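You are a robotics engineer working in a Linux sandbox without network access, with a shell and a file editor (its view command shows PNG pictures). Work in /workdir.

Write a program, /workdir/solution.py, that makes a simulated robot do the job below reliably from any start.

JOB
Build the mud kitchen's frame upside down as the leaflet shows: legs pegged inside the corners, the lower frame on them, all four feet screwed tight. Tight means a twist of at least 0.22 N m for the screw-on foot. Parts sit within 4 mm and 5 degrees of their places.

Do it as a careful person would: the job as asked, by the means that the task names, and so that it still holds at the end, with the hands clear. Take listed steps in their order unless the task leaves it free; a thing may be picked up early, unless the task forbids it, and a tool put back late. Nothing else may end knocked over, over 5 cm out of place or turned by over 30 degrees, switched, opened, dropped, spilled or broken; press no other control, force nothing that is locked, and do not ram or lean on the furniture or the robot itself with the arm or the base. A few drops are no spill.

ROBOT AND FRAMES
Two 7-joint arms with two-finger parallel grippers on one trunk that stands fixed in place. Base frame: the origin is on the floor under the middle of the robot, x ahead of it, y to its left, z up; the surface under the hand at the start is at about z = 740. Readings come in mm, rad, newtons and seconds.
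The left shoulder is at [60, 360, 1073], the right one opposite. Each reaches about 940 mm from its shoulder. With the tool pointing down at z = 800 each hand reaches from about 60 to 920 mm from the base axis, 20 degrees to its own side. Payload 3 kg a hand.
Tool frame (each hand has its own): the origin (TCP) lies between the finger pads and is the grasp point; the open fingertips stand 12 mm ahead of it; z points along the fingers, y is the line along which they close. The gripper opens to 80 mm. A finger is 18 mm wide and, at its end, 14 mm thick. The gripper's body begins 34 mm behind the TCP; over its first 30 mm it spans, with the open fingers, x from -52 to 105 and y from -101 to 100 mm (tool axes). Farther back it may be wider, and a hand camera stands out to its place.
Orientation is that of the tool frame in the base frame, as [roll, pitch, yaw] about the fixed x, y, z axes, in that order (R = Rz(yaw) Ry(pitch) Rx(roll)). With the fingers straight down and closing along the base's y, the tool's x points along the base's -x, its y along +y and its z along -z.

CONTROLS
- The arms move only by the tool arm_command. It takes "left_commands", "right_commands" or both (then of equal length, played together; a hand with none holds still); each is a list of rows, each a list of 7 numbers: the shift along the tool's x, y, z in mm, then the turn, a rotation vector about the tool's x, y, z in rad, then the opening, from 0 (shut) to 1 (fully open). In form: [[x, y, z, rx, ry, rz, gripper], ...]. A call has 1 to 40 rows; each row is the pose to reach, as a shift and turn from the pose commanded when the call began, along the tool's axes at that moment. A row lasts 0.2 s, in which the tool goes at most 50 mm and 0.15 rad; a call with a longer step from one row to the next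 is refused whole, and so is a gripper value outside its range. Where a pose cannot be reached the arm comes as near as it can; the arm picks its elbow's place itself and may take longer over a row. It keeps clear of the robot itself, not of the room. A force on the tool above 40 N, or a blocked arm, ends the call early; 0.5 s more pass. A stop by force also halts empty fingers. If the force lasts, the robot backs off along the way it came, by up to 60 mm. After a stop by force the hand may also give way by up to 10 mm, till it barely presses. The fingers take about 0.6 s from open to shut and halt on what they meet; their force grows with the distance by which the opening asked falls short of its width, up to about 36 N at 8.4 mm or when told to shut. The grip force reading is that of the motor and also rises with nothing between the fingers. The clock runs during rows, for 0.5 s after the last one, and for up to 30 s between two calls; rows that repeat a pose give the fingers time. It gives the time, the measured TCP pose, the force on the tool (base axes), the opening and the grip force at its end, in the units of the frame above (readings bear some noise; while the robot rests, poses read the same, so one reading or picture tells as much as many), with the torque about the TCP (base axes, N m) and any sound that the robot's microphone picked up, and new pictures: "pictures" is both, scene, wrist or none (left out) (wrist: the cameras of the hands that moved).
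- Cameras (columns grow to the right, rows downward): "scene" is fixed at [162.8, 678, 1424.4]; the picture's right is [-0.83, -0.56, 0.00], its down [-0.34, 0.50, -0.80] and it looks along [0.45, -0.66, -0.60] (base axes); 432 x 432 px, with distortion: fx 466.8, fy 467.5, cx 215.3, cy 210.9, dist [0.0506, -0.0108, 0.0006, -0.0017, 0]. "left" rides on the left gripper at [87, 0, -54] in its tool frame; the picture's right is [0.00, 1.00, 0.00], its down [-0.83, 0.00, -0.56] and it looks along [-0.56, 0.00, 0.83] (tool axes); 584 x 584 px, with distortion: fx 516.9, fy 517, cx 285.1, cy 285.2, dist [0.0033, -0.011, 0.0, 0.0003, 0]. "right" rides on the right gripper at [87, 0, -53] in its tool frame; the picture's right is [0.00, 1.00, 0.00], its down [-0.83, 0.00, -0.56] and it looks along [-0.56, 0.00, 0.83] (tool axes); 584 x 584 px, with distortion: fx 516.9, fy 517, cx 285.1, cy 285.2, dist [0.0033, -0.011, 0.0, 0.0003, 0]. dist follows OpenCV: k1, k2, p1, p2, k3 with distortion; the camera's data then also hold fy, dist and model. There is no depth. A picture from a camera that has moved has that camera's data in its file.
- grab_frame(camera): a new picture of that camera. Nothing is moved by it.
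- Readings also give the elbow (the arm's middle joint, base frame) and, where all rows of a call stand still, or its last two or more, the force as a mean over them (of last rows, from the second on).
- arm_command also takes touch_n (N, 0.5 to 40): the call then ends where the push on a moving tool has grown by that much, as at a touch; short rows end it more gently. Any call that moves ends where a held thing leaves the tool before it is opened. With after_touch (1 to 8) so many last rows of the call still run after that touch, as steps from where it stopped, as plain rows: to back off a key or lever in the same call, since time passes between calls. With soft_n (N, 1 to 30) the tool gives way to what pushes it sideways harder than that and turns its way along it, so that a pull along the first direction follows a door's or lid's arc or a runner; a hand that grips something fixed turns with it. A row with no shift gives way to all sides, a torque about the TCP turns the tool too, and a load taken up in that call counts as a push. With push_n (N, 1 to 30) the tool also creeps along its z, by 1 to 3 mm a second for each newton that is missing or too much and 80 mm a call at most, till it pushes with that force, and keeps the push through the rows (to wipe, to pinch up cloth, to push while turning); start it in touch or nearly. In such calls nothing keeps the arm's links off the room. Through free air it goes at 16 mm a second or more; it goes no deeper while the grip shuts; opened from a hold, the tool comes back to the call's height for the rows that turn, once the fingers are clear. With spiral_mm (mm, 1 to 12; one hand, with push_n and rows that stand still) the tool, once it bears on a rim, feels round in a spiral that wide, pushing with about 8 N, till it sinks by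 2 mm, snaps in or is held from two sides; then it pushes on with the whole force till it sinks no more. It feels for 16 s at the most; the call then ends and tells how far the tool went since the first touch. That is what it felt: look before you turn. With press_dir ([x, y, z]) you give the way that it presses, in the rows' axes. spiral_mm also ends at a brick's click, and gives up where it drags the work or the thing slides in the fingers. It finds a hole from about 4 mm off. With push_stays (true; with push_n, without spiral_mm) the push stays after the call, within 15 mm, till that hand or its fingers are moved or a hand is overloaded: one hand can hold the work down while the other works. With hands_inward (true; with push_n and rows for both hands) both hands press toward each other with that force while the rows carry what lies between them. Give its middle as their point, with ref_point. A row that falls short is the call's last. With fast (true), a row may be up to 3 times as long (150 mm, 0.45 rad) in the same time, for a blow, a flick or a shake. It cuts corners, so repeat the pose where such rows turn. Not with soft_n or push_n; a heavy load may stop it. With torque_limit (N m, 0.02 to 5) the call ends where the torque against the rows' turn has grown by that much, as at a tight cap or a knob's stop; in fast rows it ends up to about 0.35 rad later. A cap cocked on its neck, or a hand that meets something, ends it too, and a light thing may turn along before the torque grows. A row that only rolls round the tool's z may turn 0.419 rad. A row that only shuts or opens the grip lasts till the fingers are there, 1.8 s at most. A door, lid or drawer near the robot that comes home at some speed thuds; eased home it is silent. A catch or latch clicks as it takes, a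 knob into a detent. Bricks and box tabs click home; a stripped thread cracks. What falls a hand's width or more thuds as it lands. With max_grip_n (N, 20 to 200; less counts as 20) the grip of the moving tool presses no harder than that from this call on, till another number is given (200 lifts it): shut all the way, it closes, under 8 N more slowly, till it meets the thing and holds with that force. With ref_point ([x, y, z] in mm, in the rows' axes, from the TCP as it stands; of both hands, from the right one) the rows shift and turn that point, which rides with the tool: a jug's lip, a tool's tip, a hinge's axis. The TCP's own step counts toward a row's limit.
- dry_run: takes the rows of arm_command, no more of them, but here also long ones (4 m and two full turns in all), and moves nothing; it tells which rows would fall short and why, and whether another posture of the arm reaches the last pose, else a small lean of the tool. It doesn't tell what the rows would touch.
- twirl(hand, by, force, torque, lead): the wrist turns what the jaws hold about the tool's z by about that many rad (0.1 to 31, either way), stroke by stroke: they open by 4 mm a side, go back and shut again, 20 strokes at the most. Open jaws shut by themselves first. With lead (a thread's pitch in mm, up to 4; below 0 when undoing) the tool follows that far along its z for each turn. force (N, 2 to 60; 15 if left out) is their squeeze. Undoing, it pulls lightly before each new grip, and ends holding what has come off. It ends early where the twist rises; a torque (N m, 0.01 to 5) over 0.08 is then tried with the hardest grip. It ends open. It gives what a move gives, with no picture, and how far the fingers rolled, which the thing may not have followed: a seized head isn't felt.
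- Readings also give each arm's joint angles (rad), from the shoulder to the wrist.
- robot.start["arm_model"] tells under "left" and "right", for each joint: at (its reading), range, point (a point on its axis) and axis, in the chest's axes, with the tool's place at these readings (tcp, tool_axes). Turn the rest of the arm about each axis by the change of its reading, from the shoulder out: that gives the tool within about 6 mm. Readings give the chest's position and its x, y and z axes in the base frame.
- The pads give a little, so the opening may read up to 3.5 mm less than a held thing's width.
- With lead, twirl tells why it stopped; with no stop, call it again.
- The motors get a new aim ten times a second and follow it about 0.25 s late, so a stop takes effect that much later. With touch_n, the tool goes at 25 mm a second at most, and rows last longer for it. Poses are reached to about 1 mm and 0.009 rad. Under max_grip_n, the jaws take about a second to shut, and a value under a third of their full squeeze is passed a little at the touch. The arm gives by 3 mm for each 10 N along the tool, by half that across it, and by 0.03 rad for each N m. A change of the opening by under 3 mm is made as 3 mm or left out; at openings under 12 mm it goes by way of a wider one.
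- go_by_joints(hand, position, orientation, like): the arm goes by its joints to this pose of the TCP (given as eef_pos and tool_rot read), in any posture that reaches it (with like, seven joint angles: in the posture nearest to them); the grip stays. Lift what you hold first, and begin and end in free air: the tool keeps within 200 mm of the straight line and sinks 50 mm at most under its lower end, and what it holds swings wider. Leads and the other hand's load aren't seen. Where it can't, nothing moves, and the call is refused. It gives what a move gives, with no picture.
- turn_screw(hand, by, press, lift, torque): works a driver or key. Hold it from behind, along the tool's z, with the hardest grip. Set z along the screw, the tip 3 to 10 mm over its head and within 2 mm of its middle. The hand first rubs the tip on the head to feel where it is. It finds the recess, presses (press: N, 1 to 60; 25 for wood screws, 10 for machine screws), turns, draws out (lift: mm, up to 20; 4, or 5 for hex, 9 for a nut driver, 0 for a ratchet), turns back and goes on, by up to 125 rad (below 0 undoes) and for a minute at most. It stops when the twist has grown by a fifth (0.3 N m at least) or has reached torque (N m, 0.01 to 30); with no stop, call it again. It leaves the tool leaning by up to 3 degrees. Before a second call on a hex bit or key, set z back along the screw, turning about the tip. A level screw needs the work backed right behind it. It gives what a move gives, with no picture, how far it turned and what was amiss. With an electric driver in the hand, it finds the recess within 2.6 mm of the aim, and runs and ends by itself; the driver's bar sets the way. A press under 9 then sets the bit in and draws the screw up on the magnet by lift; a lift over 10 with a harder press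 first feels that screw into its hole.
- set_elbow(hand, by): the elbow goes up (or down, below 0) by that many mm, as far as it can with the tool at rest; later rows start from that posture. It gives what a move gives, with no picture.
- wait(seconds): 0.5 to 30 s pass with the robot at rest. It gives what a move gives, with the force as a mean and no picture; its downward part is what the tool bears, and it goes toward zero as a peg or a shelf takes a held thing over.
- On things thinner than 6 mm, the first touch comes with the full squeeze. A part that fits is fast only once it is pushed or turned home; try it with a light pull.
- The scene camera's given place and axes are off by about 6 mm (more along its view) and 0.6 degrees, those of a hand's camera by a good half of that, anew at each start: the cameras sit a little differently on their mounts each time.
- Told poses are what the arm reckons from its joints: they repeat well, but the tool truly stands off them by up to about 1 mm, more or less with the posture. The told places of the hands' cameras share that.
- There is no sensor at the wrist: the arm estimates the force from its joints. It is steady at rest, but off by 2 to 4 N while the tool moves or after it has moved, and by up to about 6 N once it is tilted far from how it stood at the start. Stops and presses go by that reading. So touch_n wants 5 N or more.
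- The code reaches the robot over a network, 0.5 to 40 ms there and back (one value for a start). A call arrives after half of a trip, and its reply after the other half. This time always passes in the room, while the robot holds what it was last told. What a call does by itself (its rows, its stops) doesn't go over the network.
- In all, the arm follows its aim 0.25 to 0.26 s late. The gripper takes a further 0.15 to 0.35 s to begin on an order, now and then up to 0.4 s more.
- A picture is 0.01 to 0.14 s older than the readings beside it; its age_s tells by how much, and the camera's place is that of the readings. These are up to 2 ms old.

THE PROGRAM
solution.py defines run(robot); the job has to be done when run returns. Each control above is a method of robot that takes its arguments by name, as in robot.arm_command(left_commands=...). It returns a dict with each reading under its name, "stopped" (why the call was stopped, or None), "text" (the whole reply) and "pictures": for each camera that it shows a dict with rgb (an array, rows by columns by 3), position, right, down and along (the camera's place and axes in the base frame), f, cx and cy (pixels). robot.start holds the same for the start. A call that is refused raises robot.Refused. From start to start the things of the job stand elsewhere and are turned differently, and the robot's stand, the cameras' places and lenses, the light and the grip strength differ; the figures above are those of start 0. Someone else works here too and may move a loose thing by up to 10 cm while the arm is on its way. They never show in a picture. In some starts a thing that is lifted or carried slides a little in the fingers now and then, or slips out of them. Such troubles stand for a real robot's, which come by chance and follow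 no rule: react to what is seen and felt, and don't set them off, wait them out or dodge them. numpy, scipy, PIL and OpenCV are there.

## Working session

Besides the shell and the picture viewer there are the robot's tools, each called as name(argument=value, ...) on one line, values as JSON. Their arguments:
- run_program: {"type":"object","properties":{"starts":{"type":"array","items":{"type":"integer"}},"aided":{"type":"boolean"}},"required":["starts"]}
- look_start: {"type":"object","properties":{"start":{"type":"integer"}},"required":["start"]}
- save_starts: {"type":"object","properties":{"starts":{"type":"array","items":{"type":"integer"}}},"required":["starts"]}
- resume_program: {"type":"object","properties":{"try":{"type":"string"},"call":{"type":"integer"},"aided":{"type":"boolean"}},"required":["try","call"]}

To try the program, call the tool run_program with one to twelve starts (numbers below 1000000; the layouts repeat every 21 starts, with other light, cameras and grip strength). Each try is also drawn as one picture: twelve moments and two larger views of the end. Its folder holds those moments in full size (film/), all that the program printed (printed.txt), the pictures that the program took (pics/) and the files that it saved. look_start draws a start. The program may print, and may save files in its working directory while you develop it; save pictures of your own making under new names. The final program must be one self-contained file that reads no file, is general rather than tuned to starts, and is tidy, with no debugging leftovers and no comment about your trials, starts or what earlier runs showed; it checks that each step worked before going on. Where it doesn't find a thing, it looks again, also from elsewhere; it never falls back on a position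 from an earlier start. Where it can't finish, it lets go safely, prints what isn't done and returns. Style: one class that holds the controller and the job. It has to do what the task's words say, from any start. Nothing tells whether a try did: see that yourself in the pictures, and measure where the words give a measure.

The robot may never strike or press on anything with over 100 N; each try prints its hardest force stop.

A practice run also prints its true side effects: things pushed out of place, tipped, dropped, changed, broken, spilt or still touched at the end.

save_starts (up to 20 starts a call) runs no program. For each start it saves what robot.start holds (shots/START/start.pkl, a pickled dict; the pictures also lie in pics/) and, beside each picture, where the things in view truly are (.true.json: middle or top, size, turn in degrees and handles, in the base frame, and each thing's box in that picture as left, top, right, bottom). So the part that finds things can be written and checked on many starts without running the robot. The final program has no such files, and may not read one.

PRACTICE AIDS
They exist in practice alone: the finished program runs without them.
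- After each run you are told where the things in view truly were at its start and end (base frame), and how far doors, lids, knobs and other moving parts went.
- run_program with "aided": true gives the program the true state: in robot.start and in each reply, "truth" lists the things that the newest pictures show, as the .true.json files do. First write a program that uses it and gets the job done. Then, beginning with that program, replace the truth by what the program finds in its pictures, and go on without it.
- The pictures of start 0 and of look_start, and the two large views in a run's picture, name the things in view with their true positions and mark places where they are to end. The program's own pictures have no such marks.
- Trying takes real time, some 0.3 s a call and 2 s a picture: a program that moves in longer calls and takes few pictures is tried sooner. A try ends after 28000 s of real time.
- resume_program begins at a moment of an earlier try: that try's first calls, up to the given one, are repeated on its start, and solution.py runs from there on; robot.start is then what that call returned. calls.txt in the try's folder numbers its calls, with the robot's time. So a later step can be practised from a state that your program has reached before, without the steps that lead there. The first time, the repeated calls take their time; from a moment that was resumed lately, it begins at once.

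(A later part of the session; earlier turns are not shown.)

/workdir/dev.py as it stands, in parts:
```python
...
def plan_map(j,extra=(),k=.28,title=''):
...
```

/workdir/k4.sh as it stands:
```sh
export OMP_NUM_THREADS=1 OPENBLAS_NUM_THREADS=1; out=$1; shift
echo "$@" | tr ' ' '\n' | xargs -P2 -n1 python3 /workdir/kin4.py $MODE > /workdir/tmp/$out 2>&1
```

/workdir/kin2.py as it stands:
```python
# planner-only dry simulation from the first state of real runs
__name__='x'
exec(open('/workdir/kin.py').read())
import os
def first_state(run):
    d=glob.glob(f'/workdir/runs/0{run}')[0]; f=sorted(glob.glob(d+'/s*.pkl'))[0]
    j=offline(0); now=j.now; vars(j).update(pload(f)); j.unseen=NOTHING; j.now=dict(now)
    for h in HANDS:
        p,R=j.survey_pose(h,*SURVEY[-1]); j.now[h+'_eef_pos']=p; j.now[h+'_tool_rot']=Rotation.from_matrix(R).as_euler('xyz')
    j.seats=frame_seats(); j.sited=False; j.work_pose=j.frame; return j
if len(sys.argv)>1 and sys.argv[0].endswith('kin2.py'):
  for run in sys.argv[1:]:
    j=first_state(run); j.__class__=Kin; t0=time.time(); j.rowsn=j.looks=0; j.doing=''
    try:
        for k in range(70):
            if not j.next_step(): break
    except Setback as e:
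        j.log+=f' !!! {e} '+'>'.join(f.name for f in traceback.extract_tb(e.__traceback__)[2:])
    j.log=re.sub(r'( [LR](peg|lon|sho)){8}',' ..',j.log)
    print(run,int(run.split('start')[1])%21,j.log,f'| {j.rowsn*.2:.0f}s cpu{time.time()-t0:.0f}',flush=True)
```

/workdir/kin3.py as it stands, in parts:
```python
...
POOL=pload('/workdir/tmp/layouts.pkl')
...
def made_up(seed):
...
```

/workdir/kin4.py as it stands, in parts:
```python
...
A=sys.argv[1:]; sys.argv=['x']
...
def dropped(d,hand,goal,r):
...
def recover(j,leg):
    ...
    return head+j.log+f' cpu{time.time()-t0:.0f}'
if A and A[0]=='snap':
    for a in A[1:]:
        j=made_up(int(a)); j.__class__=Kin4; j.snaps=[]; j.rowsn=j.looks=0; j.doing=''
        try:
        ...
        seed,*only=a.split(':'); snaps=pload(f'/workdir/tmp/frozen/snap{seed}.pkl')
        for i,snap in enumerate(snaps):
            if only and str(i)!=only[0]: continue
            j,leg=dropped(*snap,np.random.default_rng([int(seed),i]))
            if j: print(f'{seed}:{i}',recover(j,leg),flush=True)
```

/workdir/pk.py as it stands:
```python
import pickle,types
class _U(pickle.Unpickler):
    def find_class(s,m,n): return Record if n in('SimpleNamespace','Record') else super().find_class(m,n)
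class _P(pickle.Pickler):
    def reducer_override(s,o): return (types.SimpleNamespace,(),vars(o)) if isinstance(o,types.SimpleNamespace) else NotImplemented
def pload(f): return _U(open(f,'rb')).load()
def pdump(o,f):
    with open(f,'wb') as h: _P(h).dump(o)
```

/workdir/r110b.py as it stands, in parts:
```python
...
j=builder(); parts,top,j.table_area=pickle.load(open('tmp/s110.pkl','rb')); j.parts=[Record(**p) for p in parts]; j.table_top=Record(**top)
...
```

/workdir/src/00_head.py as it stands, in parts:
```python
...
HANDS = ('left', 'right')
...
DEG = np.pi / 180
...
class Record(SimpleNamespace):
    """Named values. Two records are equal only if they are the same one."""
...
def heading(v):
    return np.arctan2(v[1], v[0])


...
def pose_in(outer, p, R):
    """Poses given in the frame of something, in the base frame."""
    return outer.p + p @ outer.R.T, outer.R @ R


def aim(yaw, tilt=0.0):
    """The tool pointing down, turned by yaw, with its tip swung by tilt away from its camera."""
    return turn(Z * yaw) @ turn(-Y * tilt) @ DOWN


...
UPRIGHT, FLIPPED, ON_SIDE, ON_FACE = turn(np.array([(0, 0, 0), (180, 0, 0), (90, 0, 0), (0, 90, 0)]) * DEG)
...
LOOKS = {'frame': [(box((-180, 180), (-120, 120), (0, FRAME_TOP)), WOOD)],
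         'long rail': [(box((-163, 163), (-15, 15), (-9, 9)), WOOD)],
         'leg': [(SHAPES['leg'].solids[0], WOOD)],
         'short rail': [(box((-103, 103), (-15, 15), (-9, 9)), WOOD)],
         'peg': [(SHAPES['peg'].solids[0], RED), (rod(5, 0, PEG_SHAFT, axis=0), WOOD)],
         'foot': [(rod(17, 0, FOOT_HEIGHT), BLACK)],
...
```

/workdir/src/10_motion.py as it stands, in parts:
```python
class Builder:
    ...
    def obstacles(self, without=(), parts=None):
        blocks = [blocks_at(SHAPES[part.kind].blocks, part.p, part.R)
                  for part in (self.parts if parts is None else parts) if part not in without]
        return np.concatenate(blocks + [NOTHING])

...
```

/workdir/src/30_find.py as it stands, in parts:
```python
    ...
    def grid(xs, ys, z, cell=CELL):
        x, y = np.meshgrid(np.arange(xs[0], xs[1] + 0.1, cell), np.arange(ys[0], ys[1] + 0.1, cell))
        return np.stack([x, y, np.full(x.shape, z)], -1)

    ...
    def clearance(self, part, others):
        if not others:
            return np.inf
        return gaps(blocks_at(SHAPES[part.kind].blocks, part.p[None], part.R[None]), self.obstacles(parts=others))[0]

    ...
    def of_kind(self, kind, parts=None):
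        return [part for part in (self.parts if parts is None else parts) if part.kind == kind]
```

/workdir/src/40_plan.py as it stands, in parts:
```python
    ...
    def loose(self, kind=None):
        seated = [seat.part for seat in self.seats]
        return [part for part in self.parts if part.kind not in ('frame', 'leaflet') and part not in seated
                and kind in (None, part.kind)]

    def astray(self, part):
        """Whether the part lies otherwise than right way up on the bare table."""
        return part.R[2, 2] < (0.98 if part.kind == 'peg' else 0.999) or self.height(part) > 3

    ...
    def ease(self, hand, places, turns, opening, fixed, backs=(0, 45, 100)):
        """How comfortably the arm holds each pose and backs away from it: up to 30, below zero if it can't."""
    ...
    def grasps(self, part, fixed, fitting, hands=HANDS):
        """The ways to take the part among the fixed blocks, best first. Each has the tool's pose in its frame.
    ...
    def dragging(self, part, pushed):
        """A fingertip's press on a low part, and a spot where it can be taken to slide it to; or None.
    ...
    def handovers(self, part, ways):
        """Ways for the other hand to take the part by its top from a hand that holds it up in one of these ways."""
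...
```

View /workdir/runs/052_start110/film.png

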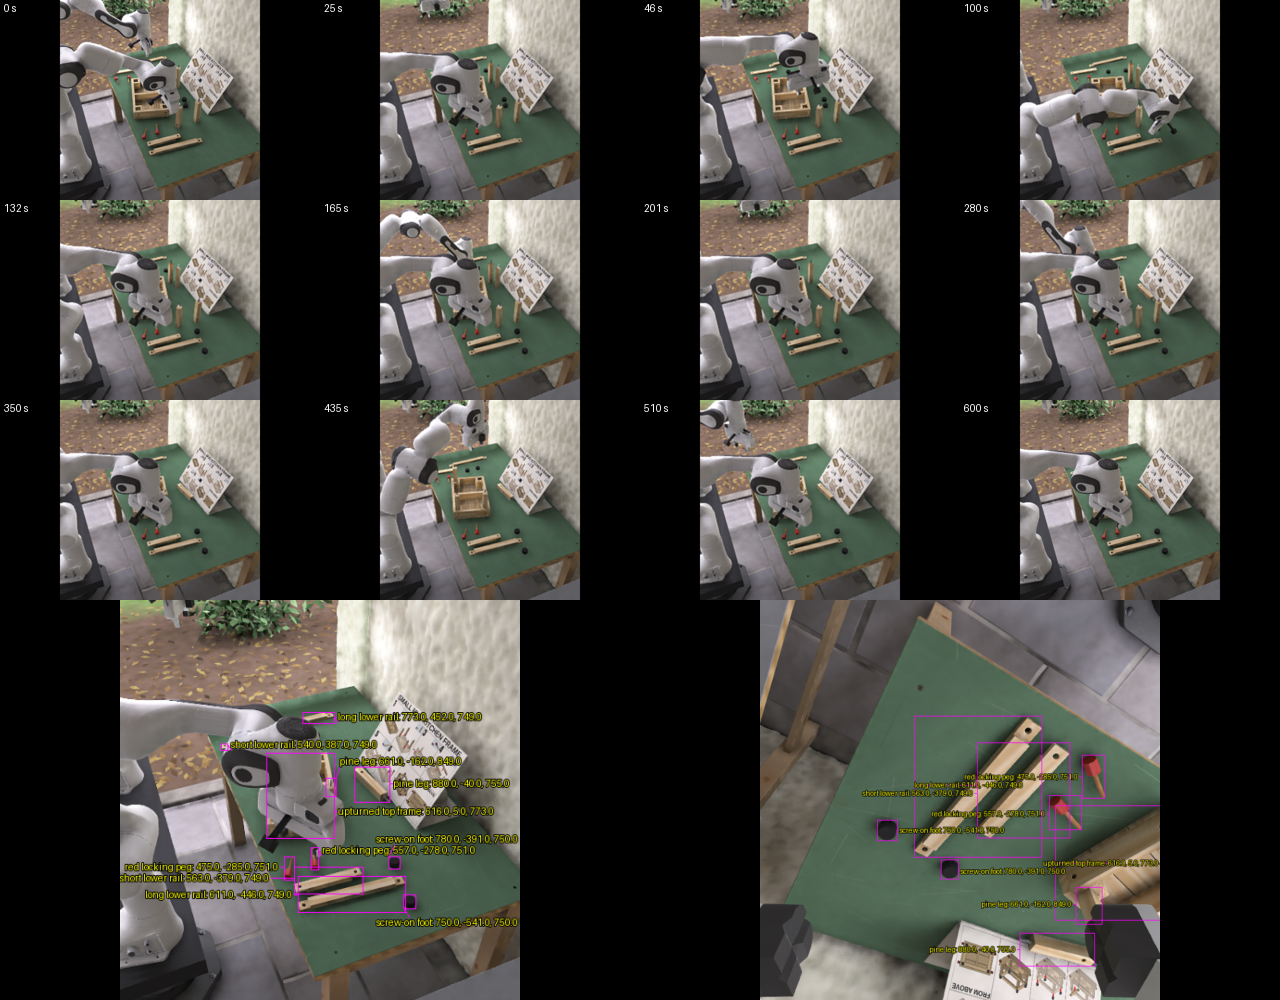

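```bash
cd /workdir && python3 - <<'EOF'
import sys
sys.argv=['x']
exec(open('/workdir/r110b.py').read())
for p in j.parts: print(p.kind,p.p,p.R[:,2],round(heading(p.R[:,0])/DEG))
print(j.shoulder)
EOF
```

```text
clear of leaflet 6.803526890689284 frame 60.0
15 left slack [-59.75 -77.92 -42.44 -96.9  -26.03] ease [-59.75 -77.92 -42.44 -96.9  -26.03]
15 right slack [-39.72 -32.34 -48.27 -26.17 -57.96] ease [-39.72 -32.34 -48.27 -26.17 -57.96]
30 left slack [-23.7  -41.76  -6.52 -60.64   9.72] ease [-23.7  -41.76  -6.52 -60.64  -7.94]
30 right slack [ -3.81   3.5  -12.31   9.58 -21.98] ease [ -3.81   3.5  -12.31   9.58 -21.98]
42 left slack [ -7.72 -25.49   9.17 -44.08  25.12] ease [ -7.72 -25.49  -6.98 -44.08 -23.21]
42 right slack [11.82 18.99  3.49 24.99 -5.99] ease [-5.5  -0.44 -2.53  3.   -5.99]
50 left slack [ -4.21 -21.67  12.34 -39.91  26.84] ease [ -4.21 -21.67  -0.27 -39.91 -20.22]
50 right slack [14.89 20.58  6.79 26.78 -2.41] ease [ -4.78 -15.19  -5.29 -19.76  -2.41]
58 left slack [ -4.71 -22.67  12.43 -40.81  27.76] ease [ -4.71 -22.67  -5.78 -40.81 -19.47]
58 right slack [15.07 22.01  6.77 27.61 -2.95] ease [ -1.08 -28.91  -1.35 -18.94  -2.95]
-40   x   x   0   0   0   0   0   0   x   x   x   x   x
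-55   x   x   x   0   0   0   0   0   x   x   x   x   x
-70   x   x   x   5   4   0   0   0   x   x   x   x   x
-85   x   x   x   2   1   0   0   x   x   x   x   x   x
-100   x   x   1   0   0   0   x   x   x   x   x   x   x
-115   x   2   0   0   x   x   x   x   x   x   x   x   x
-130   x   2   0   x   x   x   x   x   x   x   x   x   x
-145   0   1   x   x   x   x   x   x   x   x   x   x   x
frame [616.39   3.71 739.84] [-0.  0.  1.] 74
long rail [773.89 450.95 748.79] [-0. -0.  1.] 0
long rail [ 611.64 -445.46  748.82] [-0.  0.  1.] 175
leg [ 693.44 -302.01  739.95] [-0.  0.  1.] 42
leg [ 822.14 -305.15  739.99] [-0.  0.  1.] 92
leg [833.35 131.9  739.96] [-0.  0.  1.] 93
short rail [ 562.87 -378.14  748.91] [ 0. -0.  1.] -4
short rail [540.6  385.82 748.8 ] [ 0. -0.  1.] -6
peg [ 468.86 -296.33  750.69] [-0. -0.  1.] 59
peg [ 553.31 -290.22  750.66] [-0. -0.  1.] 72
peg [551.06 287.39 750.67] [0. 0. 1.] -110
peg [460.21 306.69 750.6 ] [0. 0. 1.] -87
leaflet [1008.41  -73.22  740.09] [-0. -0.  1.] 1
foot [719.9  330.24 740.01] [-0.  0.  1.] 0
foot [810.28 329.82 740.  ] [-0. -0.  1.] 0
foot [ 751.   -540.54  740.01] [ 0. -0.  1.] 0
leg [866.59  59.22 755.22] [ 0.14 -0.99  0.  ] 4
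foot [ 781.03 -391.13  740.02] [ 0. -0.  1.] 0
{'left': array([  59.9,  360. , 1073. ]), 'right': array([  59.9, -360. , 1073. ])}
```

```bash
cd /workdir && ls -lt tmp | head -8; cat tmp/d0 | cut -c1-200; cat kin3.py | head -60; cat dev.py | head -60
```

```text
total 264444
-rw-r--r-- 1 agent agent   3243409 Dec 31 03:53 a.png
-rw-r--r-- 1 agent agent   2609025 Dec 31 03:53 b.png
-rw-r--r-- 1 agent agent      1497 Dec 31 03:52 d0
drwxr-xr-x 2 agent agent      4096 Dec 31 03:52 frozen
-rw-r--r-- 1 agent agent         0 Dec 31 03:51 sn
-rw-r--r-- 1 agent agent      5627 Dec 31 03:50 s110.pkl
-rw-r--r-- 1 agent agent    627778 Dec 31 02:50 p2.png
1:0 mid(444,-207) far413 open4 Lleg/45(53,-23>42,-18) cpu1
2:0 mid(517,446) far465 open4 Lleg/45(53,36>51,36) cpu1
2:1 mid(762,-283) far706 open4 dragRleg(70,-34>68,-37) Rleg pass(68,-37>66,9) cpu1
1:1 mid(858,305) far800 open4 Lleg(79,21>75,6) Lleg/15 pass(79,25>60,24) cpu2
2:2 mid(703,-487) far656 open4 Rleg/15 pass(71,-40>51,-27) cpu1
1:2 mid(706,277) far651 open3 Lleg/45 [slack -4 leg [710. 275. 931.] -1.8 bring](77,22>78,21) cpu1
2:3 mid(782,208) far738 open3 Lleg(51,36>51,45) Lleg pass(70,20>57,21) cpu2
1:3 mid(666,-224) far621 open2 dragRleg(75,-23>79,-30) Rleg pass(79,-30>48,-24) cpu2
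1:4 mid(394,-82) far434 open1 Rleg/45(43,-16>42,-15) cpu1
2:4 mid(683,-290) far626 open2 dragRleg(60,-26>58,-30) Rleg pass(58,-30>51,-27) cpu1
3:0 mid(746,-409) far687 open4 Rleg/15 pass(67,-37>48,-3) cpu1
2:5 mid(651,204) far611 open1 dragLleg(57,19>60,22) Lleg/15 pass(60,22>57,21) cpu1
4:0 mid(759,359) far699 open4 Lleg pass(80,43>45,21) cpu1
4:1 mid(833,360) far773 open4 Lleg pass(86,44>48,24) cpu1
4:2 mid(872,521) far828 open3 Lleg/15 pass(79,49>48,24) cpu1
4:3 mid(530,-457) far480 open2 Rleg/45(54,-37>54,-39) cpu1
4:4 mid(461,-132) far462 open1 Lleg/45(54,-10>48,-12) cpu1
3:1 mid(817,-45) far820 open4 dragRleg(81,4>80,-3)5,7,24,7, Lleg/15 Rleg dragRleg(80,-3>80,-7) Rleg/15 pass(80,-7>78,12) cpu12
3:2 mid(833,274) far777 open3 Lleg pass(83,19>69,15) cpu1
3:3 mid(757,-392) far697 open2 Rleg/15 pass(69,-33>51,-33) cpu1
3:4 mid(742,-403) far683 open1 Rleg/15 pass(66,-40>51,-33) cpu1
# planner-only dry simulation on made-up layouts
import sys,os
ARGS=sys.argv[1:]; MAIN=sys.argv[0].endswith('kin3.py'); sys.argv=['x']
exec(open('/workdir/kin2.py').read())
POOL=pload('/workdir/tmp/layouts.pkl')
def origin(t): c=t.corners; return np.array([c[:,0].min(),(c[:,1].min()+c[:,1].max())/2,0])
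FAR={'leg':905,'foot':865,'peg':620,'long rail':885,'short rail':810}
def made_up(seed):
    r=np.random.default_rng(seed); j=first_state('49_start20')
    while True:
        base,table,_=POOL[r.integers(21)]; o=origin(table); m=r.choice([1,-1])
        off=o*(1,m,1)
        j.table_top=box((off[0],off[0]+715),(off[1]-650,off[1]+650),(table.corners[:,2].min(),table.corners[:,2].max()))
        def draw(kind,side,jit):
            while True:
                ps,t,_=POOL[r.integers(21)]; c=[p for p in ps if p.kind==kind]; p=c[r.integers(len(c))]
                q=p.p-origin(t); yaw=heading(p.R[:,0]); s=np.sign(q[1])*side if side else r.choice([1,-1])
                q=q*(1,s,1)+off+np.r_[r.normal(0,jit,2),0]; yaw=yaw*s+r.normal(0,.03 if kind=='leaflet' else .15)
                if kind in('leg','foot'): yaw=r.uniform(-3.14,3.14)
                R=turn(Z*(yaw-heading(p.R[:,0])))@p.R
                return Record(kind=kind,p=q,R=R,quality=1,support=100)
        j.parts=[]; ok=True
        for kind,side in [('frame',0),('leaflet',0)]+[(k,s) for k in('peg','peg','short rail','long rail','leg','leg','foot','foot') for s in(1,-1)]:
            for _ in range(300):
                p=draw(kind,side,{'frame':12,'leaflet':8,'peg':20}.get(kind,35))
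                own=blocks_at(blocks_of([SHAPES[kind].bounds]) if kind=='frame' else SHAPES[kind].blocks,p.p,p.R)
                if j.parts and gaps(own[None],j.obstacles())[0]<16: continue
                pts=pose_in(p,SHAPES[kind].bounds.corners,p.R)[0]; pts[:,2]=j.table_top.corners[:,2].mean()
                if kind!='leaflet' and depth_in([j.table_top],pts).min()<(-5 if kind=='frame' else 8): continue
                if kind in FAR and min(np.linalg.norm((p.p-j.shoulder[h])[:2]) for h in HANDS)>FAR[kind]: continue
                j.parts.append(p); break
            else: ok=False; break
        if ok: break
    j.frame=j.work_pose=j.parts[0]; return j
def simulate(j):
    j.__class__=Kin; t0=time.time(); j.rowsn=j.looks=0; j.doing=''; setbacks=0
    for k in range(90):
        try:
            j.attempt=None
            if not j.next_step(): break
        except Setback as e:
            j.log+=f' !!! {e} '+'>'.join(f.name for f in traceback.extract_tb(e.__traceback__)[2:]); j.failed=True; break
    else: j.log+=' !!! endless'
    j.log=re.sub(r'( [LR](peg|lon|sho)){8}',' ..',j.log)
    return j.log+f' | {j.rowsn*.2:.0f}s cpu{time.time()-t0:.0f}'
if MAIN:
    for a in ARGS:
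        j=first_state(a) if '_' in a else made_up(int(a))
        out=simulate(j)
        if '!!!' in out: j.robot=None; j.now={k:v for k,v in j.now.items() if k!='pictures'}; pdump(vars(j),f'/workdir/tmp/fail{a}.pkl')
        print(a,out,flush=True)
import glob,pickle,json,numpy as np,cv2,sys,time
np.set_printoptions(precision=2,suppress=True,linewidth=160)
def draw(J,view,parts,scale=2,others=None,reach=2):
    im=cv2.resize(view.rgb[:,:,::-1],None,fx=scale,fy=scale,interpolation=cv2.INTER_CUBIC)
    for part in parts:
        m=J.match_edges(view,part,reach,others)
        if not len(m.points): continue
        w,e=J.edge_errors(m); px=J.project(view,w)[0]
        for q,ee,ww in zip(px,e,m.weight):
            c=(255,0,0) if ww<.1 else (0,255,0) if abs(ee)<.6 else (0,255,255) if abs(ee)<1.2 else (0,0,255)
            q=((q+.5)*scale-.5)*16
            cv2.circle(im,(int(q[0]),int(q[1])),int(14*max(1,scale*.6)),c,-1,cv2.LINE_AA,4)
    return im
def grid(ims,out,cols=3):
    ims=list(ims)
    while len(ims)%cols: ims.append(np.zeros_like(ims[0]))
    cv2.imwrite(out,np.vstack([np.hstack(ims[i:i+cols]) for i in range(0,len(ims),cols)]))
def load_src(): 
    return ''.join(open(f).read() for f in sorted(glob.glob('/workdir/src/*.py')))
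def offline(start=0):
    return Builder(Record(start=pickle.load(open(f'/workdir/shots/{start}/start.pkl','rb'))))
def load_view(j,path):
    rec,parts,mount=pload(path)
    v=Record(**rec); v.rgb=cv2.imdecode(v.rgb,1); v.image=cv2.GaussianBlur(v.rgb,(0,0),.6); v.labels=None
    j.parts=[Record(**p) for p in parts]; j.mount=mount
    return v

def survey_dir(s): return [d for d in sorted(glob.glob(f'/workdir/runs/0[12][019]_start{s}')) if int(d.split('/')[-1][:3]) in (19,20,21)][0]
def survey(s):
    j=offline(s); d=survey_dir(s)
    views=[load_view(j,f) for f in sorted(glob.glob(d+'/v*.pkl'))]
    j.parts=[]; j.mount={h:np.zeros(6) for h in HANDS}
    return j,views,pickle.load(open(d+'/truth.pkl','rb'))[0]
def found(s):
    j=offline(s); j.parts,j.mount,j.table_top,off,j.table_tint=pload(f'/workdir/tmp/found{s}.pkl'); j.unseen=NOTHING; return j
def plan_map(j,extra=(),k=.28,title=''):
    im=np.full((int(900*k),int(1600*k),3),40,np.uint8)
    def poly(P,c,fill=True):
        q=cv2.convexHull(np.c_[(750-P[:,1])*k,(1230-P[:,0])*k].round().astype(np.int32))
        cv2.fillConvexPoly(im,q,c) if fill else cv2.polylines(im,[q],True,c,1)
    poly(j.table_top.corners,(70,110,70))
    col={'frame':(90,150,200),'leg':(0,255,255),'peg':(0,0,255),'foot':(0,0,0),'leaflet':(220,220,220)}
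    for p in j.parts:
        for so in (SHAPES[p.kind].solids if p.kind=='peg' else [SHAPES[p.kind].bounds]): poly(so.corners@p.R.T+p.p,col.get(p.kind,(160,210,240)))
    for p in extra: poly(SHAPES[p.kind].bounds.corners@p.R.T+p.p,(255,0,255),False)
    cv2.putText(im,title,(3,18),0,.55,(255,255,255),1)
    return im
exec(open('/workdir/pk.py').read())
```

```bash
cd /workdir && cat kin2.py | head -40 && python3 - <<'EOF'
s=open('/workdir/kin4.py').read()
s=s.replace("j=made_up(int(a)); j.__class__=Kin4","j=made_up(int(a)) if int(a)<1000 else real(int(a)-1000); j.__class__=Kin4")
s=s.replace("if A and A[0]=='snap':","""def real(k):
    j=first_state('49_start20'); parts,table,_=POOL[k]; j.parts=copy.deepcopy(parts); j.table_top=table; j.frame=j.work_pose=j.of_kind('frame')[0]; return j
if A and A[0]=='snap':""")
s=s.replace("""        for i,snap in enumerate(snaps):
            if only and str(i)!=only[0]: continue
            j,leg=dropped(*snap,np.random.default_rng([int(seed),i]))
            if j: print(f'{seed}:{i}',recover(j,leg),flush=True)""","""        for i,snap in enumerate(snaps):
            if only and str(i)!=only[0]: continue
            for k in ([int(only[1])] if only else range(int(os.environ.get('N',2)))):
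                j,leg=dropped(*snap,np.random.default_rng([int(seed),i,k]))
                if j: print(f'{seed}:{i}:{k}',recover(j,leg),flush=True)""")
open('/workdir/kin4.py','w').write(s)
EOF
time MODE=snap sh k4.sh sn $(seq 1000 1020); cat tmp/sn; ls tmp/frozen | grep snap | wc -l
```

```text
# planner-only dry simulation from the first state of real runs
__name__='x'
exec(open('/workdir/kin.py').read())
import os
def first_state(run):
    d=glob.glob(f'/workdir/runs/0{run}')[0]; f=sorted(glob.glob(d+'/s*.pkl'))[0]
    j=offline(0); now=j.now; vars(j).update(pload(f)); j.unseen=NOTHING; j.now=dict(now)
    for h in HANDS:
        p,R=j.survey_pose(h,*SURVEY[-1]); j.now[h+'_eef_pos']=p; j.now[h+'_tool_rot']=Rotation.from_matrix(R).as_euler('xyz')
    j.seats=frame_seats(); j.sited=False; j.work_pose=j.frame; return j
if len(sys.argv)>1 and sys.argv[0].endswith('kin2.py'):
  for run in sys.argv[1:]:
    j=first_state(run); j.__class__=Kin; t0=time.time(); j.rowsn=j.looks=0; j.doing=''
    try:
        for k in range(70):
            if not j.next_step(): break
    except Setback as e:
        j.log+=f' !!! {e} '+'>'.join(f.name for f in traceback.extract_tb(e.__traceback__)[2:])
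    j.log=re.sub(r'( [LR](peg|lon|sho)){8}',' ..',j.log)
    print(run,int(run.split('start')[1])%21,j.log,f'| {j.rowsn*.2:.0f}s cpu{time.time()-t0:.0f}',flush=True)
25
real	4m46.615s
user	8m5.114s
sys	0m3.976s
```

```bash
cd /workdir && (timeout 560 env N=2 sh k4.sh d1 $(seq 1000 1020)); wc -l tmp/d1; grep -c '!!!' tmp/d1; grep '!!!' tmp/d1 | cut -c1-260
```

```text
216 tmp/d1
12
1004:0:0 mid(781,-133) far756 open4 !!! there is no room to build choose_work_pose cpu6
1003:4:0 mid(727,172) far693 open2 dragLleg(64,15>62,19) Rleg !!! no leg can be taken fit_next cpu3
1007:4:0 mid(680,-232) far633 open2 dragRleg(60,-21>57,-24) Lleg !!! no leg can be taken fit_next cpu3
1007:5:1 mid(662,300) far605 open1 !!! no leg can be taken fit_next cpu1
1010:1:1 mid(779,-268) far725 open4 dragRleg(76,-18>72,-18)5,110,109,123, Rleg Lleg Lleg !!! no leg can be taken fit_next cpu25
1013:3:0 mid(629,258) far578 open3 dragLleg(71,26>76,35) Rleg Rleg Rfoo/30(84,-20>81,-27) !!! no leg can be taken fit_next cpu8
1016:4:1 mid(444,-31) far505 open1 !!! no leg can be taken fit_next cpu1
1017:3:0 mid(744,142) far718 open2 dragLleg(66,17>71,25) Rleg !!! no leg can be taken fit_next cpu5
1014:3:0 mid(727,154) far698 open3 dragLleg(80,11>78,15) Lleg/15 Rleg !!! no leg can be taken fit_next cpu3
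1014:3:1 mid(804,42) far809 open3 Lleg/15 Rleg !!! no leg can be taken fit_next cpu3
1020:1:0 mid(995,197) far949 open423,26,27,25,25,24,24,25,25,25,25,25,25,23,25,25,25,26,26,28,26,24,25,26,25, Lfoo/15(84,21>81,27) Rleg(70,-29>48,-27) Rfoo(80,-33>81,-39) Lleg Rleg Rleg !!! no leg can be taken fit_next cpu94
1020:6:0 mid(551,-265) far499 open1 dragLleg(47,-23>53,-27) !!! no leg can be taken fit_next cpu1
```

```bash
cd /workdir && cat > k5.py <<'EOF'
import sys
B=sys.argv[1:]; sys.argv=['x']
exec(open('/workdir/kin4.py').read())
ims=[]
for a in B:
    seed,i,k=map(int,a.split(':')); snap=pload(f'/workdir/tmp/frozen/snap{seed}.pkl')[i]
    j,leg=dropped(*snap,np.random.default_rng([seed,i,k])); first=Record(kind='leg',p=leg.p.copy(),R=leg.R.copy())
    out=recover(j,leg)
    ways=j.grasps(leg,j.obstacles([leg]),False)
    print(a,out,'\n   ways',[(w.hand[0],w.index,round(w.ease)) for w in ways][:12],len(ways),'passes',len(j.handovers(leg,ways)),flush=True)
    ims.append(plan_map(j,[first],k=.33,title=a))
grid(ims,'/workdir/tmp/a.png',3)
EOF
OMP_NUM_THREADS=1 python3 k5.py 1004:0:0 1003:4:0 1007:4:0 1007:5:1 1010:1:1 1013:3:0 1016:4:1 1017:3:0 1014:3:0 1014:3:1 1020:6:0
```

```text
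1004:0:0 mid(781,-133) far756 open4 !!! there is no room to build choose_work_pose cpu3 
   ways [] 0 passes 0
1003:4:0 mid(727,172) far693 open2 dragLleg(64,15>62,19) Rleg !!! no leg can be taken fit_next cpu2 
   ways [('l', np.int64(28), 9), ('l', np.int64(41), 9), ('l', np.int64(27), 1), ('l', np.int64(42), 1)] 4 passes 0
1007:4:0 mid(680,-232) far633 open2 dragRleg(60,-21>57,-24) Lleg !!! no leg can be taken fit_next cpu2 
   ways [('r', np.int64(57), 11), ('r', np.int64(32), 11), ('r', np.int64(88), 3), ('r', np.int64(71), 1)] 4 passes 0
1007:5:1 mid(662,300) far605 open1 !!! no leg can be taken fit_next cpu1 
   ways [('l', np.int64(58), 11), ('l', np.int64(31), 11), ('l', np.int64(59), 9), ('l', np.int64(57), 7), ('l', np.int64(30), 9), ('l', np.int64(32), 7)] 6 passes 0
1010:1:1 mid(779,-268) far725 open4 dragRleg(76,-18>72,-18)5,110,109,123, Rleg Lleg Lleg !!! no leg can be taken fit_next cpu18 
   ways [('r', np.int64(27), 19), ('r', np.int64(42), 19), ('r', np.int64(26), 11), ('r', np.int64(43), 1)] 4 passes 0
1013:3:0 mid(629,258) far578 open3 dragLleg(71,26>76,35) Rleg Rleg Rfoo/30(84,-20>81,-27) !!! no leg can be taken fit_next cpu6 
   ways [] 0 passes 0
1016:4:1 mid(444,-31) far505 open1 !!! no leg can be taken fit_next cpu1 
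   ways [] 0 passes 0
1017:3:0 mid(744,142) far718 open2 dragLleg(66,17>71,25) Rleg !!! no leg can be taken fit_next cpu3 
   ways [] 0 passes 0
1014:3:0 mid(727,154) far698 open3 dragLleg(80,11>78,15) Lleg/15 Rleg !!! no leg can be taken fit_next cpu3 
   ways [('l', np.int64(42), 25), ('l', np.int64(41), 17), ('l', np.int64(28), 17)] 3 passes 0
1014:3:1 mid(804,42) far809 open3 Lleg/15 Rleg !!! no leg can be taken fit_next cpu3 
   ways [] 0 passes 0
1020:6:0 mid(551,-265) far499 open1 dragLleg(47,-23>53,-27) !!! no leg can be taken fit_next cpu2 
   ways [('r', np.int64(26), 30), ('r', np.int64(28), 15), ('r', np.int64(41), 15), ('r', np.int64(64), 17), ('r', np.int64(79), 1)] 5 passes 0
```

View /workdir/tmp/a.png

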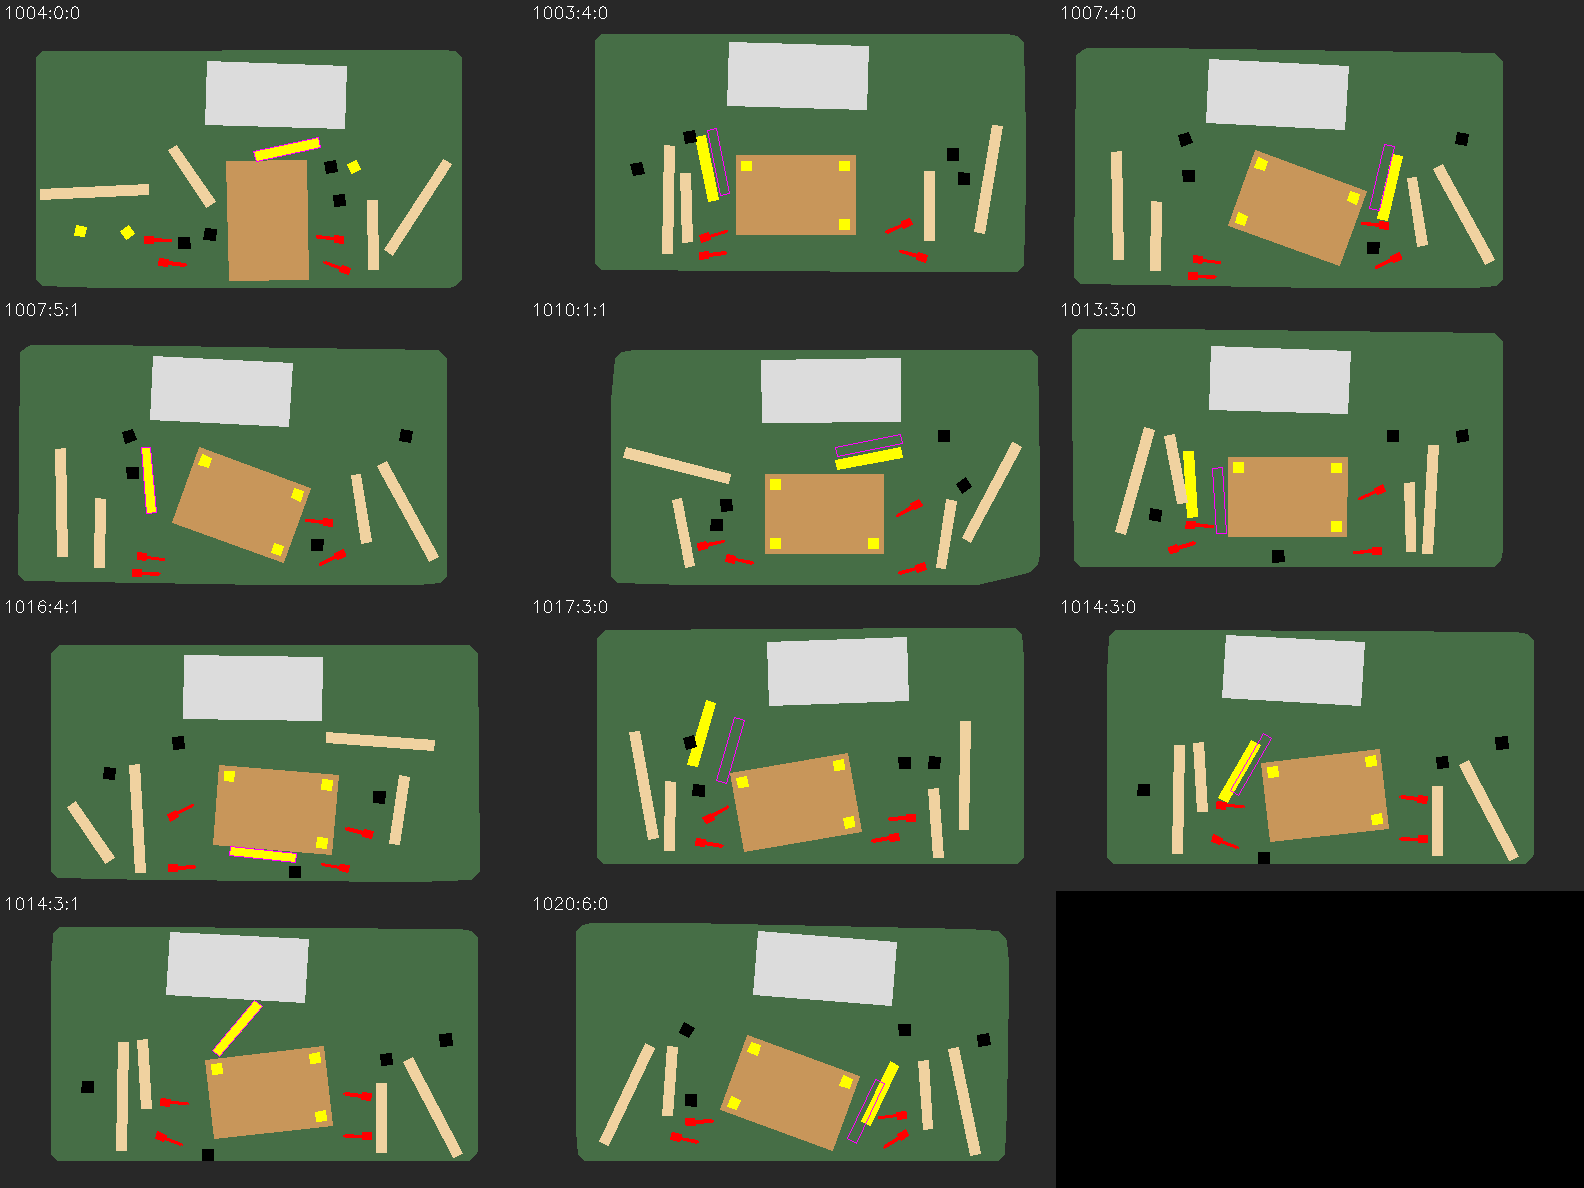

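```bash
cd /workdir && cat > k6.py <<'EOF'
import sys
B=sys.argv[1:]; sys.argv=['x']
exec(open('/workdir/kin4.py').read())
def case(a):
    if a=='110':
        j=first_state('49_start20'); parts,top,j.table_area=pickle.load(open('/workdir/tmp/s110.pkl','rb')); j.parts=[Record(**p) for p in parts]; j.table_top=Record(**top)
        j.frame=j.work_pose=j.of_kind('frame')[0]; j.__class__=Kin4; j.rowsn=j.looks=0; j.doing=''
        return j,[p for p in j.loose('leg') if j.astray(p)][0]
    seed,i,k=map(int,a.split(':')); snap=pload(f'/workdir/tmp/frozen/snap{seed}.pkl')[i]
    return dropped(*snap,np.random.default_rng([seed,i,k]))
EOF
cat > tmp/x1.py <<'EOF'
exec(open('/workdir/k6.py').read())
base=PRESS_TURNS
fine=np.array([aim(yaw*DEG,t*DEG) for t in (0,15,-15,-30,30,36,42,50) for yaw in range(0,360,10)])
for a in ['110','1004:0:0','1016:4:1','1014:3:1']:
    j,leg=case(a)
    light=[o for o in j.loose() if o.kind!='leg' or j.astray(o)]
    for name,T in (('base',base),('fine',fine)):
        PRESS_TURNS=T
        for rm in (False,True):
            keep=j.parts
            if rm: j.parts=[p for p in j.parts if p is leg or p not in j.loose()]
            t=time.time(); plan=j.dragging(leg,[]) or j.dragging(leg,light)
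            print(a,name,'noloose' if rm else '',plan and (plan.press.hand,(plan.spot.p-leg.p).round(),plan.press.p.round()),round(time.time()-t,1),flush=True)
            j.parts=keep
EOF
OMP_NUM_THREADS=1 python3 tmp/x1.py
```

```text
110 base  None 0.4
110 base noloose ('right', array([ -65., -113.,    0.]), array([-30.,  -5., 151.])) 0.2
110 fine  ('right', array([-77., -64.,   0.]), array([-30.,  -6., 118.])) 0.1
110 fine noloose ('right', array([-77., -64.,   0.]), array([-30.,  -6., 118.])) 0.1
1004:0:0 base  None 0.4
1004:0:0 base noloose ('right', array([  38., -217.,    0.]), array([-27.,   0.,  85.])) 0.2
1004:0:0 fine  None 0.6
1004:0:0 fine noloose ('right', array([  38., -217.,    0.]), array([-27.,   0.,  85.])) 0.3
1016:4:1 base  None 0.4
1016:4:1 base noloose None 0.3
1016:4:1 fine  None 0.7
1016:4:1 fine noloose None 0.5
1014:3:1 base  None 0.2
1014:3:1 base noloose None 0.2
1014:3:1 fine  None 0.4
1014:3:1 fine noloose None 0.3
```

```bash
cd /workdir && cat > tmp/x2.py <<'EOF'
exec(open('/workdir/k6.py').read())
for a in ['1016:4:1','1014:3:1']:
    j,part=case(a); print(a,part.p,part.R[:,2])
    fixed=j.obstacles([part]); body=LOOKS['leg'][0][0].corners
    corners,sizes=pose_in(part,body,UPRIGHT)[0],np.ptp(body,axis=0)
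    reach=part.R[:,sizes.argmax()]*(1,1,0)*max(sizes.max()/2-20,0)
    points=np.r_[corners.mean(0)[:2],corners[:,2].max()]+np.outer((0,.5,-.5,1,-1),reach)
    for tilt in (-42,-30,-15,0,15,30,42,50):
        T=np.array([aim(y*DEG,tilt*DEG) for y in range(0,360,10)])
        turns=np.tile(T,(len(points),1,1)); places=np.repeat(points,len(T),0)-12*turns[:,:,2]+9*np.abs(turns[:,2,:1])*Z
        print(tilt,*[(h,j.ease(h,places,turns,0,fixed).reshape(5,-1).max(1).round()) for h in HANDS])
    for dx in range(100,-120,-20):
        row=[]
        for dy in range(320,-321,-40):
            spot=Record(kind='leg',p=part.p+(dx,dy,0),R=part.R)
            c=j.clearance(spot,[p for p in j.parts if p is not part])
            row.append('  x' if c<0.4 else '%3d'%sum(w.ease>8 for w in j.grasps(spot,fixed,False)))
        print('%4d'%dx,' '.join(row))
EOF
OMP_NUM_THREADS=1 python3 tmp/x2.py
```

```text
1016:4:1 [452.87  53.32 755.  ] [-0.11 -0.99  0.  ]
-42 ('left', array([15., 17., 15., 19., 13.])) ('right', array([15., 17., 15., 19., 13.]))
-30 ('left', array([13., 15., 13., 17., 11.])) ('right', array([13., 15., 13., 17., 11.]))
-15 ('left', array([11., 13., 11., 15.,  9.])) ('right', array([11., 13., 11., 15.,  9.]))
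0 ('left', array([7., 7., 5., 9., 3.])) ('right', array([7., 7., 5., 9., 3.]))
15 ('left', array([11., 13., 11., 15.,  9.])) ('right', array([11., 13., 11., 15.,  9.]))
30 ('left', array([13., 15., 13., 17., 11.])) ('right', array([13., 15., 13., 17., 11.]))
42 ('left', array([ -0.,   4., -18.,   4., -25.])) ('right', array([-24., -25., -17., -29.,   4.]))
50 ('left', array([ -5.,  -2., -29.,  -3., -31.])) ('right', array([-28., -27., -29.,  -1., -33.]))
 100   x   x   x   x   x   x   x   x   x   x   x   x   x   x   x   x   x
  80   x   x   x   x   x   x   x   x   x   x   x   x   x   x   x   x   x
  60   x   x   x   x   x   x   x   x   x   x   x   x   x   x   x   x   x
  40   x   x   x   x   x   x   x   x   x   x   x   x   x   x   x   x   x
  20   x   x   9   4   x   x   x   x   x   x   x   x   x   x   x   x   6
   0   x   x   3   0   0   0   0   0   0   x   x   x   x   x   x   x   6
 -20   x   x   x   x   0   0   0   0   0   x   x   x   x   x   x   x  17
 -40   x   x   x   x   x   x   0   0   x   x   x   x   x   x   x   x   x
 -60   x   x   x   x   x   x   0   0   x   x   x   x   x   x   x   x   x
 -80   5   x   9  16  23  30   0   0   0   x   x   x   x   x   3   4   5
-100   8  18  19  29  30  30  28  26  18  11  10  10   0   1   4   5   5
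1014:3:1 [738.86  96.66 755.  ] [ 0.76 -0.65  0.  ]
-42 ('left', array([-2., -3., -2., 11., -0.])) ('right', array([-2., -1., -1., 11., -3.]))
-30 ('left', array([-1., 25., -9.,  9., -3.])) ('right', array([-7., 21., -9.,  9., -8.]))
-15 ('left', array([ 15.,   4.,   5., -27.,   3.])) ('right', array([ -1., -13.,   3., -26.,   3.]))
0 ('left', array([-14., -45.,  16., -76.,  17.])) ('right', array([-50., -63., -39., -76., -29.]))
15 ('left', array([  5.,  -0.,   5., -27.,   1.])) ('right', array([ -1., -13.,   5., -26.,   1.]))
30 ('left', array([-1., -9., -7.,  5., -3.])) ('right', array([-7., -0., -7., -1., -8.]))
42 ('left', array([-2., -4., -2., -1., -0.])) ('right', array([ -4.,  -1., -10.,  -0.,  -7.]))
50 ('left', array([ -2.,  -2.,  -6., -13., -15.])) ('right', array([ -2.,  -2., -11., -12.,  -8.]))
 100   0   0   x   x   x   x   x   x   x   x   x   x   x   x   x   0   0
  80   1   x   x   x   x   x   x   x   x   x   x   x   x   x   0   0   0
  60   2   x   x   x   x   x   x   x   x   x   x   x   x   x   0   0   0
  40   3   x   x   x   x   x   x   x   x   x   x   x   x   0   0   0   0
  20   x   x   x   x   x   x   x   x   x   x   x   x   x   0   x   x   x
   0   x   x   x   x   x   x   0   0   0   0   x   x   x   x   x   x   x
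 -20   x   x   x   x   x   x   0   x   x   x   x   x   x   x   x   x   x
 -40   x   x   x   x   x   0   0   x   x   x   x   x   x   x   x   x   x
 -60   x   x   x   x   x   0   x   x   x   x   x   x   x   x   x   x   x
 -80   x   x   x   x   x   0   x   x   x   x   x   x   x   x   x   x   x
-100   x   x   x   x   2   0   x   x   x   x   x   x   x   x   x   x   x
```

```bash
cd /workdir && cat runs/051_start105/printed.txt; python3 - <<'EOF'
import glob,json,os
fs=sorted(glob.glob('/workdir/runs/051_start105/pics/*.json'),key=lambda f:int(os.path.basename(f).split('_')[0]))
for f in fs[16:75]:
    d=json.load(open(f)); print(os.path.basename(f),[round(x) for x in d.get('position',[0])],end=' | ')
EOF
```

```text
setback: the leg isn't between the fingers as it should be
setback: a leg is missing
setback: a leg is missing
setback: a leg is missing
setback: a leg is missing
setback: a leg is missing
not done: 1 of 4 for 'leg', 4 of 4 for 'peg', 2 of 2 for 'long rail', 2 of 2 for 'short rail', 4 of 4 for 'foot'
038_right.json [607, -525, 1253] | 040_right.json [574, -694, 1254] | 043_right.json [326, -643, 1252] | 046_left.json [587, 132, 1073] | 053_left.json [614, 125, 993] | 055_left.json [727, 386, 990] | 061_left.json [703, 394, 1071] | 064_left.json [691, 201, 919] | 071_left.json [711, 189, 842] | 074_left.json [676, 467, 839] | 079_left.json [655, 480, 919] | 084_right.json [575, -193, 955] | 091_right.json [601, -187, 877] | 093_right.json [592, -81, 877] | 099_right.json [568, -79, 954] | 103_left.json [664, 403, 1033] | 110_left.json [716, 388, 966] | 112_left.json [736, 202, 1000] | 120_left.json [767, 224, 1102] | 124_right.json [681, -517, 1071] | 131_right.json [703, -506, 994] | 133_right.json [639, -187, 1028] | 141_right.json [610, -228, 1101] | 144_left.json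 [434, 385, 1071] | 151_left.json [459, 381, 994] | 153_left.json [550, 199, 1028] | 161_left.json [591, 227, 1101] | 168_right.json [402, -559, 1072] | 174_right.json [427, -551, 993] | 179_left.json [474, -94, 1253] | 181_left.json [275, 7, 1253] | 183_left.json [606, -26, 1254] | 185_left.json [506, 276, 1254] | 188_left.json [550, 536, 1252] | 190_left.json [607, 524, 1253] | 192_left.json [574, 694, 1253] | 194_left.json [326, 644, 1254] | 197_right.json [476, 93, 1257] | 200_right.json [276, -7, 1253] | 202_right.json [606, 26, 1254] | 204_right.json [506, -275, 1252] | 206_right.json [552, -537, 1254] | 208_right.json [607, -525, 1252] | 210_right.json [575, -693, 1254] | 212_right.json [325, -644, 1252] | 215_left.json [564, -185, 1257] | 217_left.json [367, -86, 1254] | 220_left.json [609, 204, 1253] | 222_left.json [567, 465, 1254] | 224_left.json [636, 433, 1254] | 226_left.json [623, 590, 1254] | 229_left.json [374, 538, 1252] | 232_right.json [567, 184, 1252] | 234_right.json [367, 86, 1254] | 237_right.json [611, -203, 1252] | 240_right.json [566, -466, 1253] | 242_right.json [635, -433, 1254] | 244_right.json [623, -589, 1255] | 246_right.json [374, -540, 1252] | 
```

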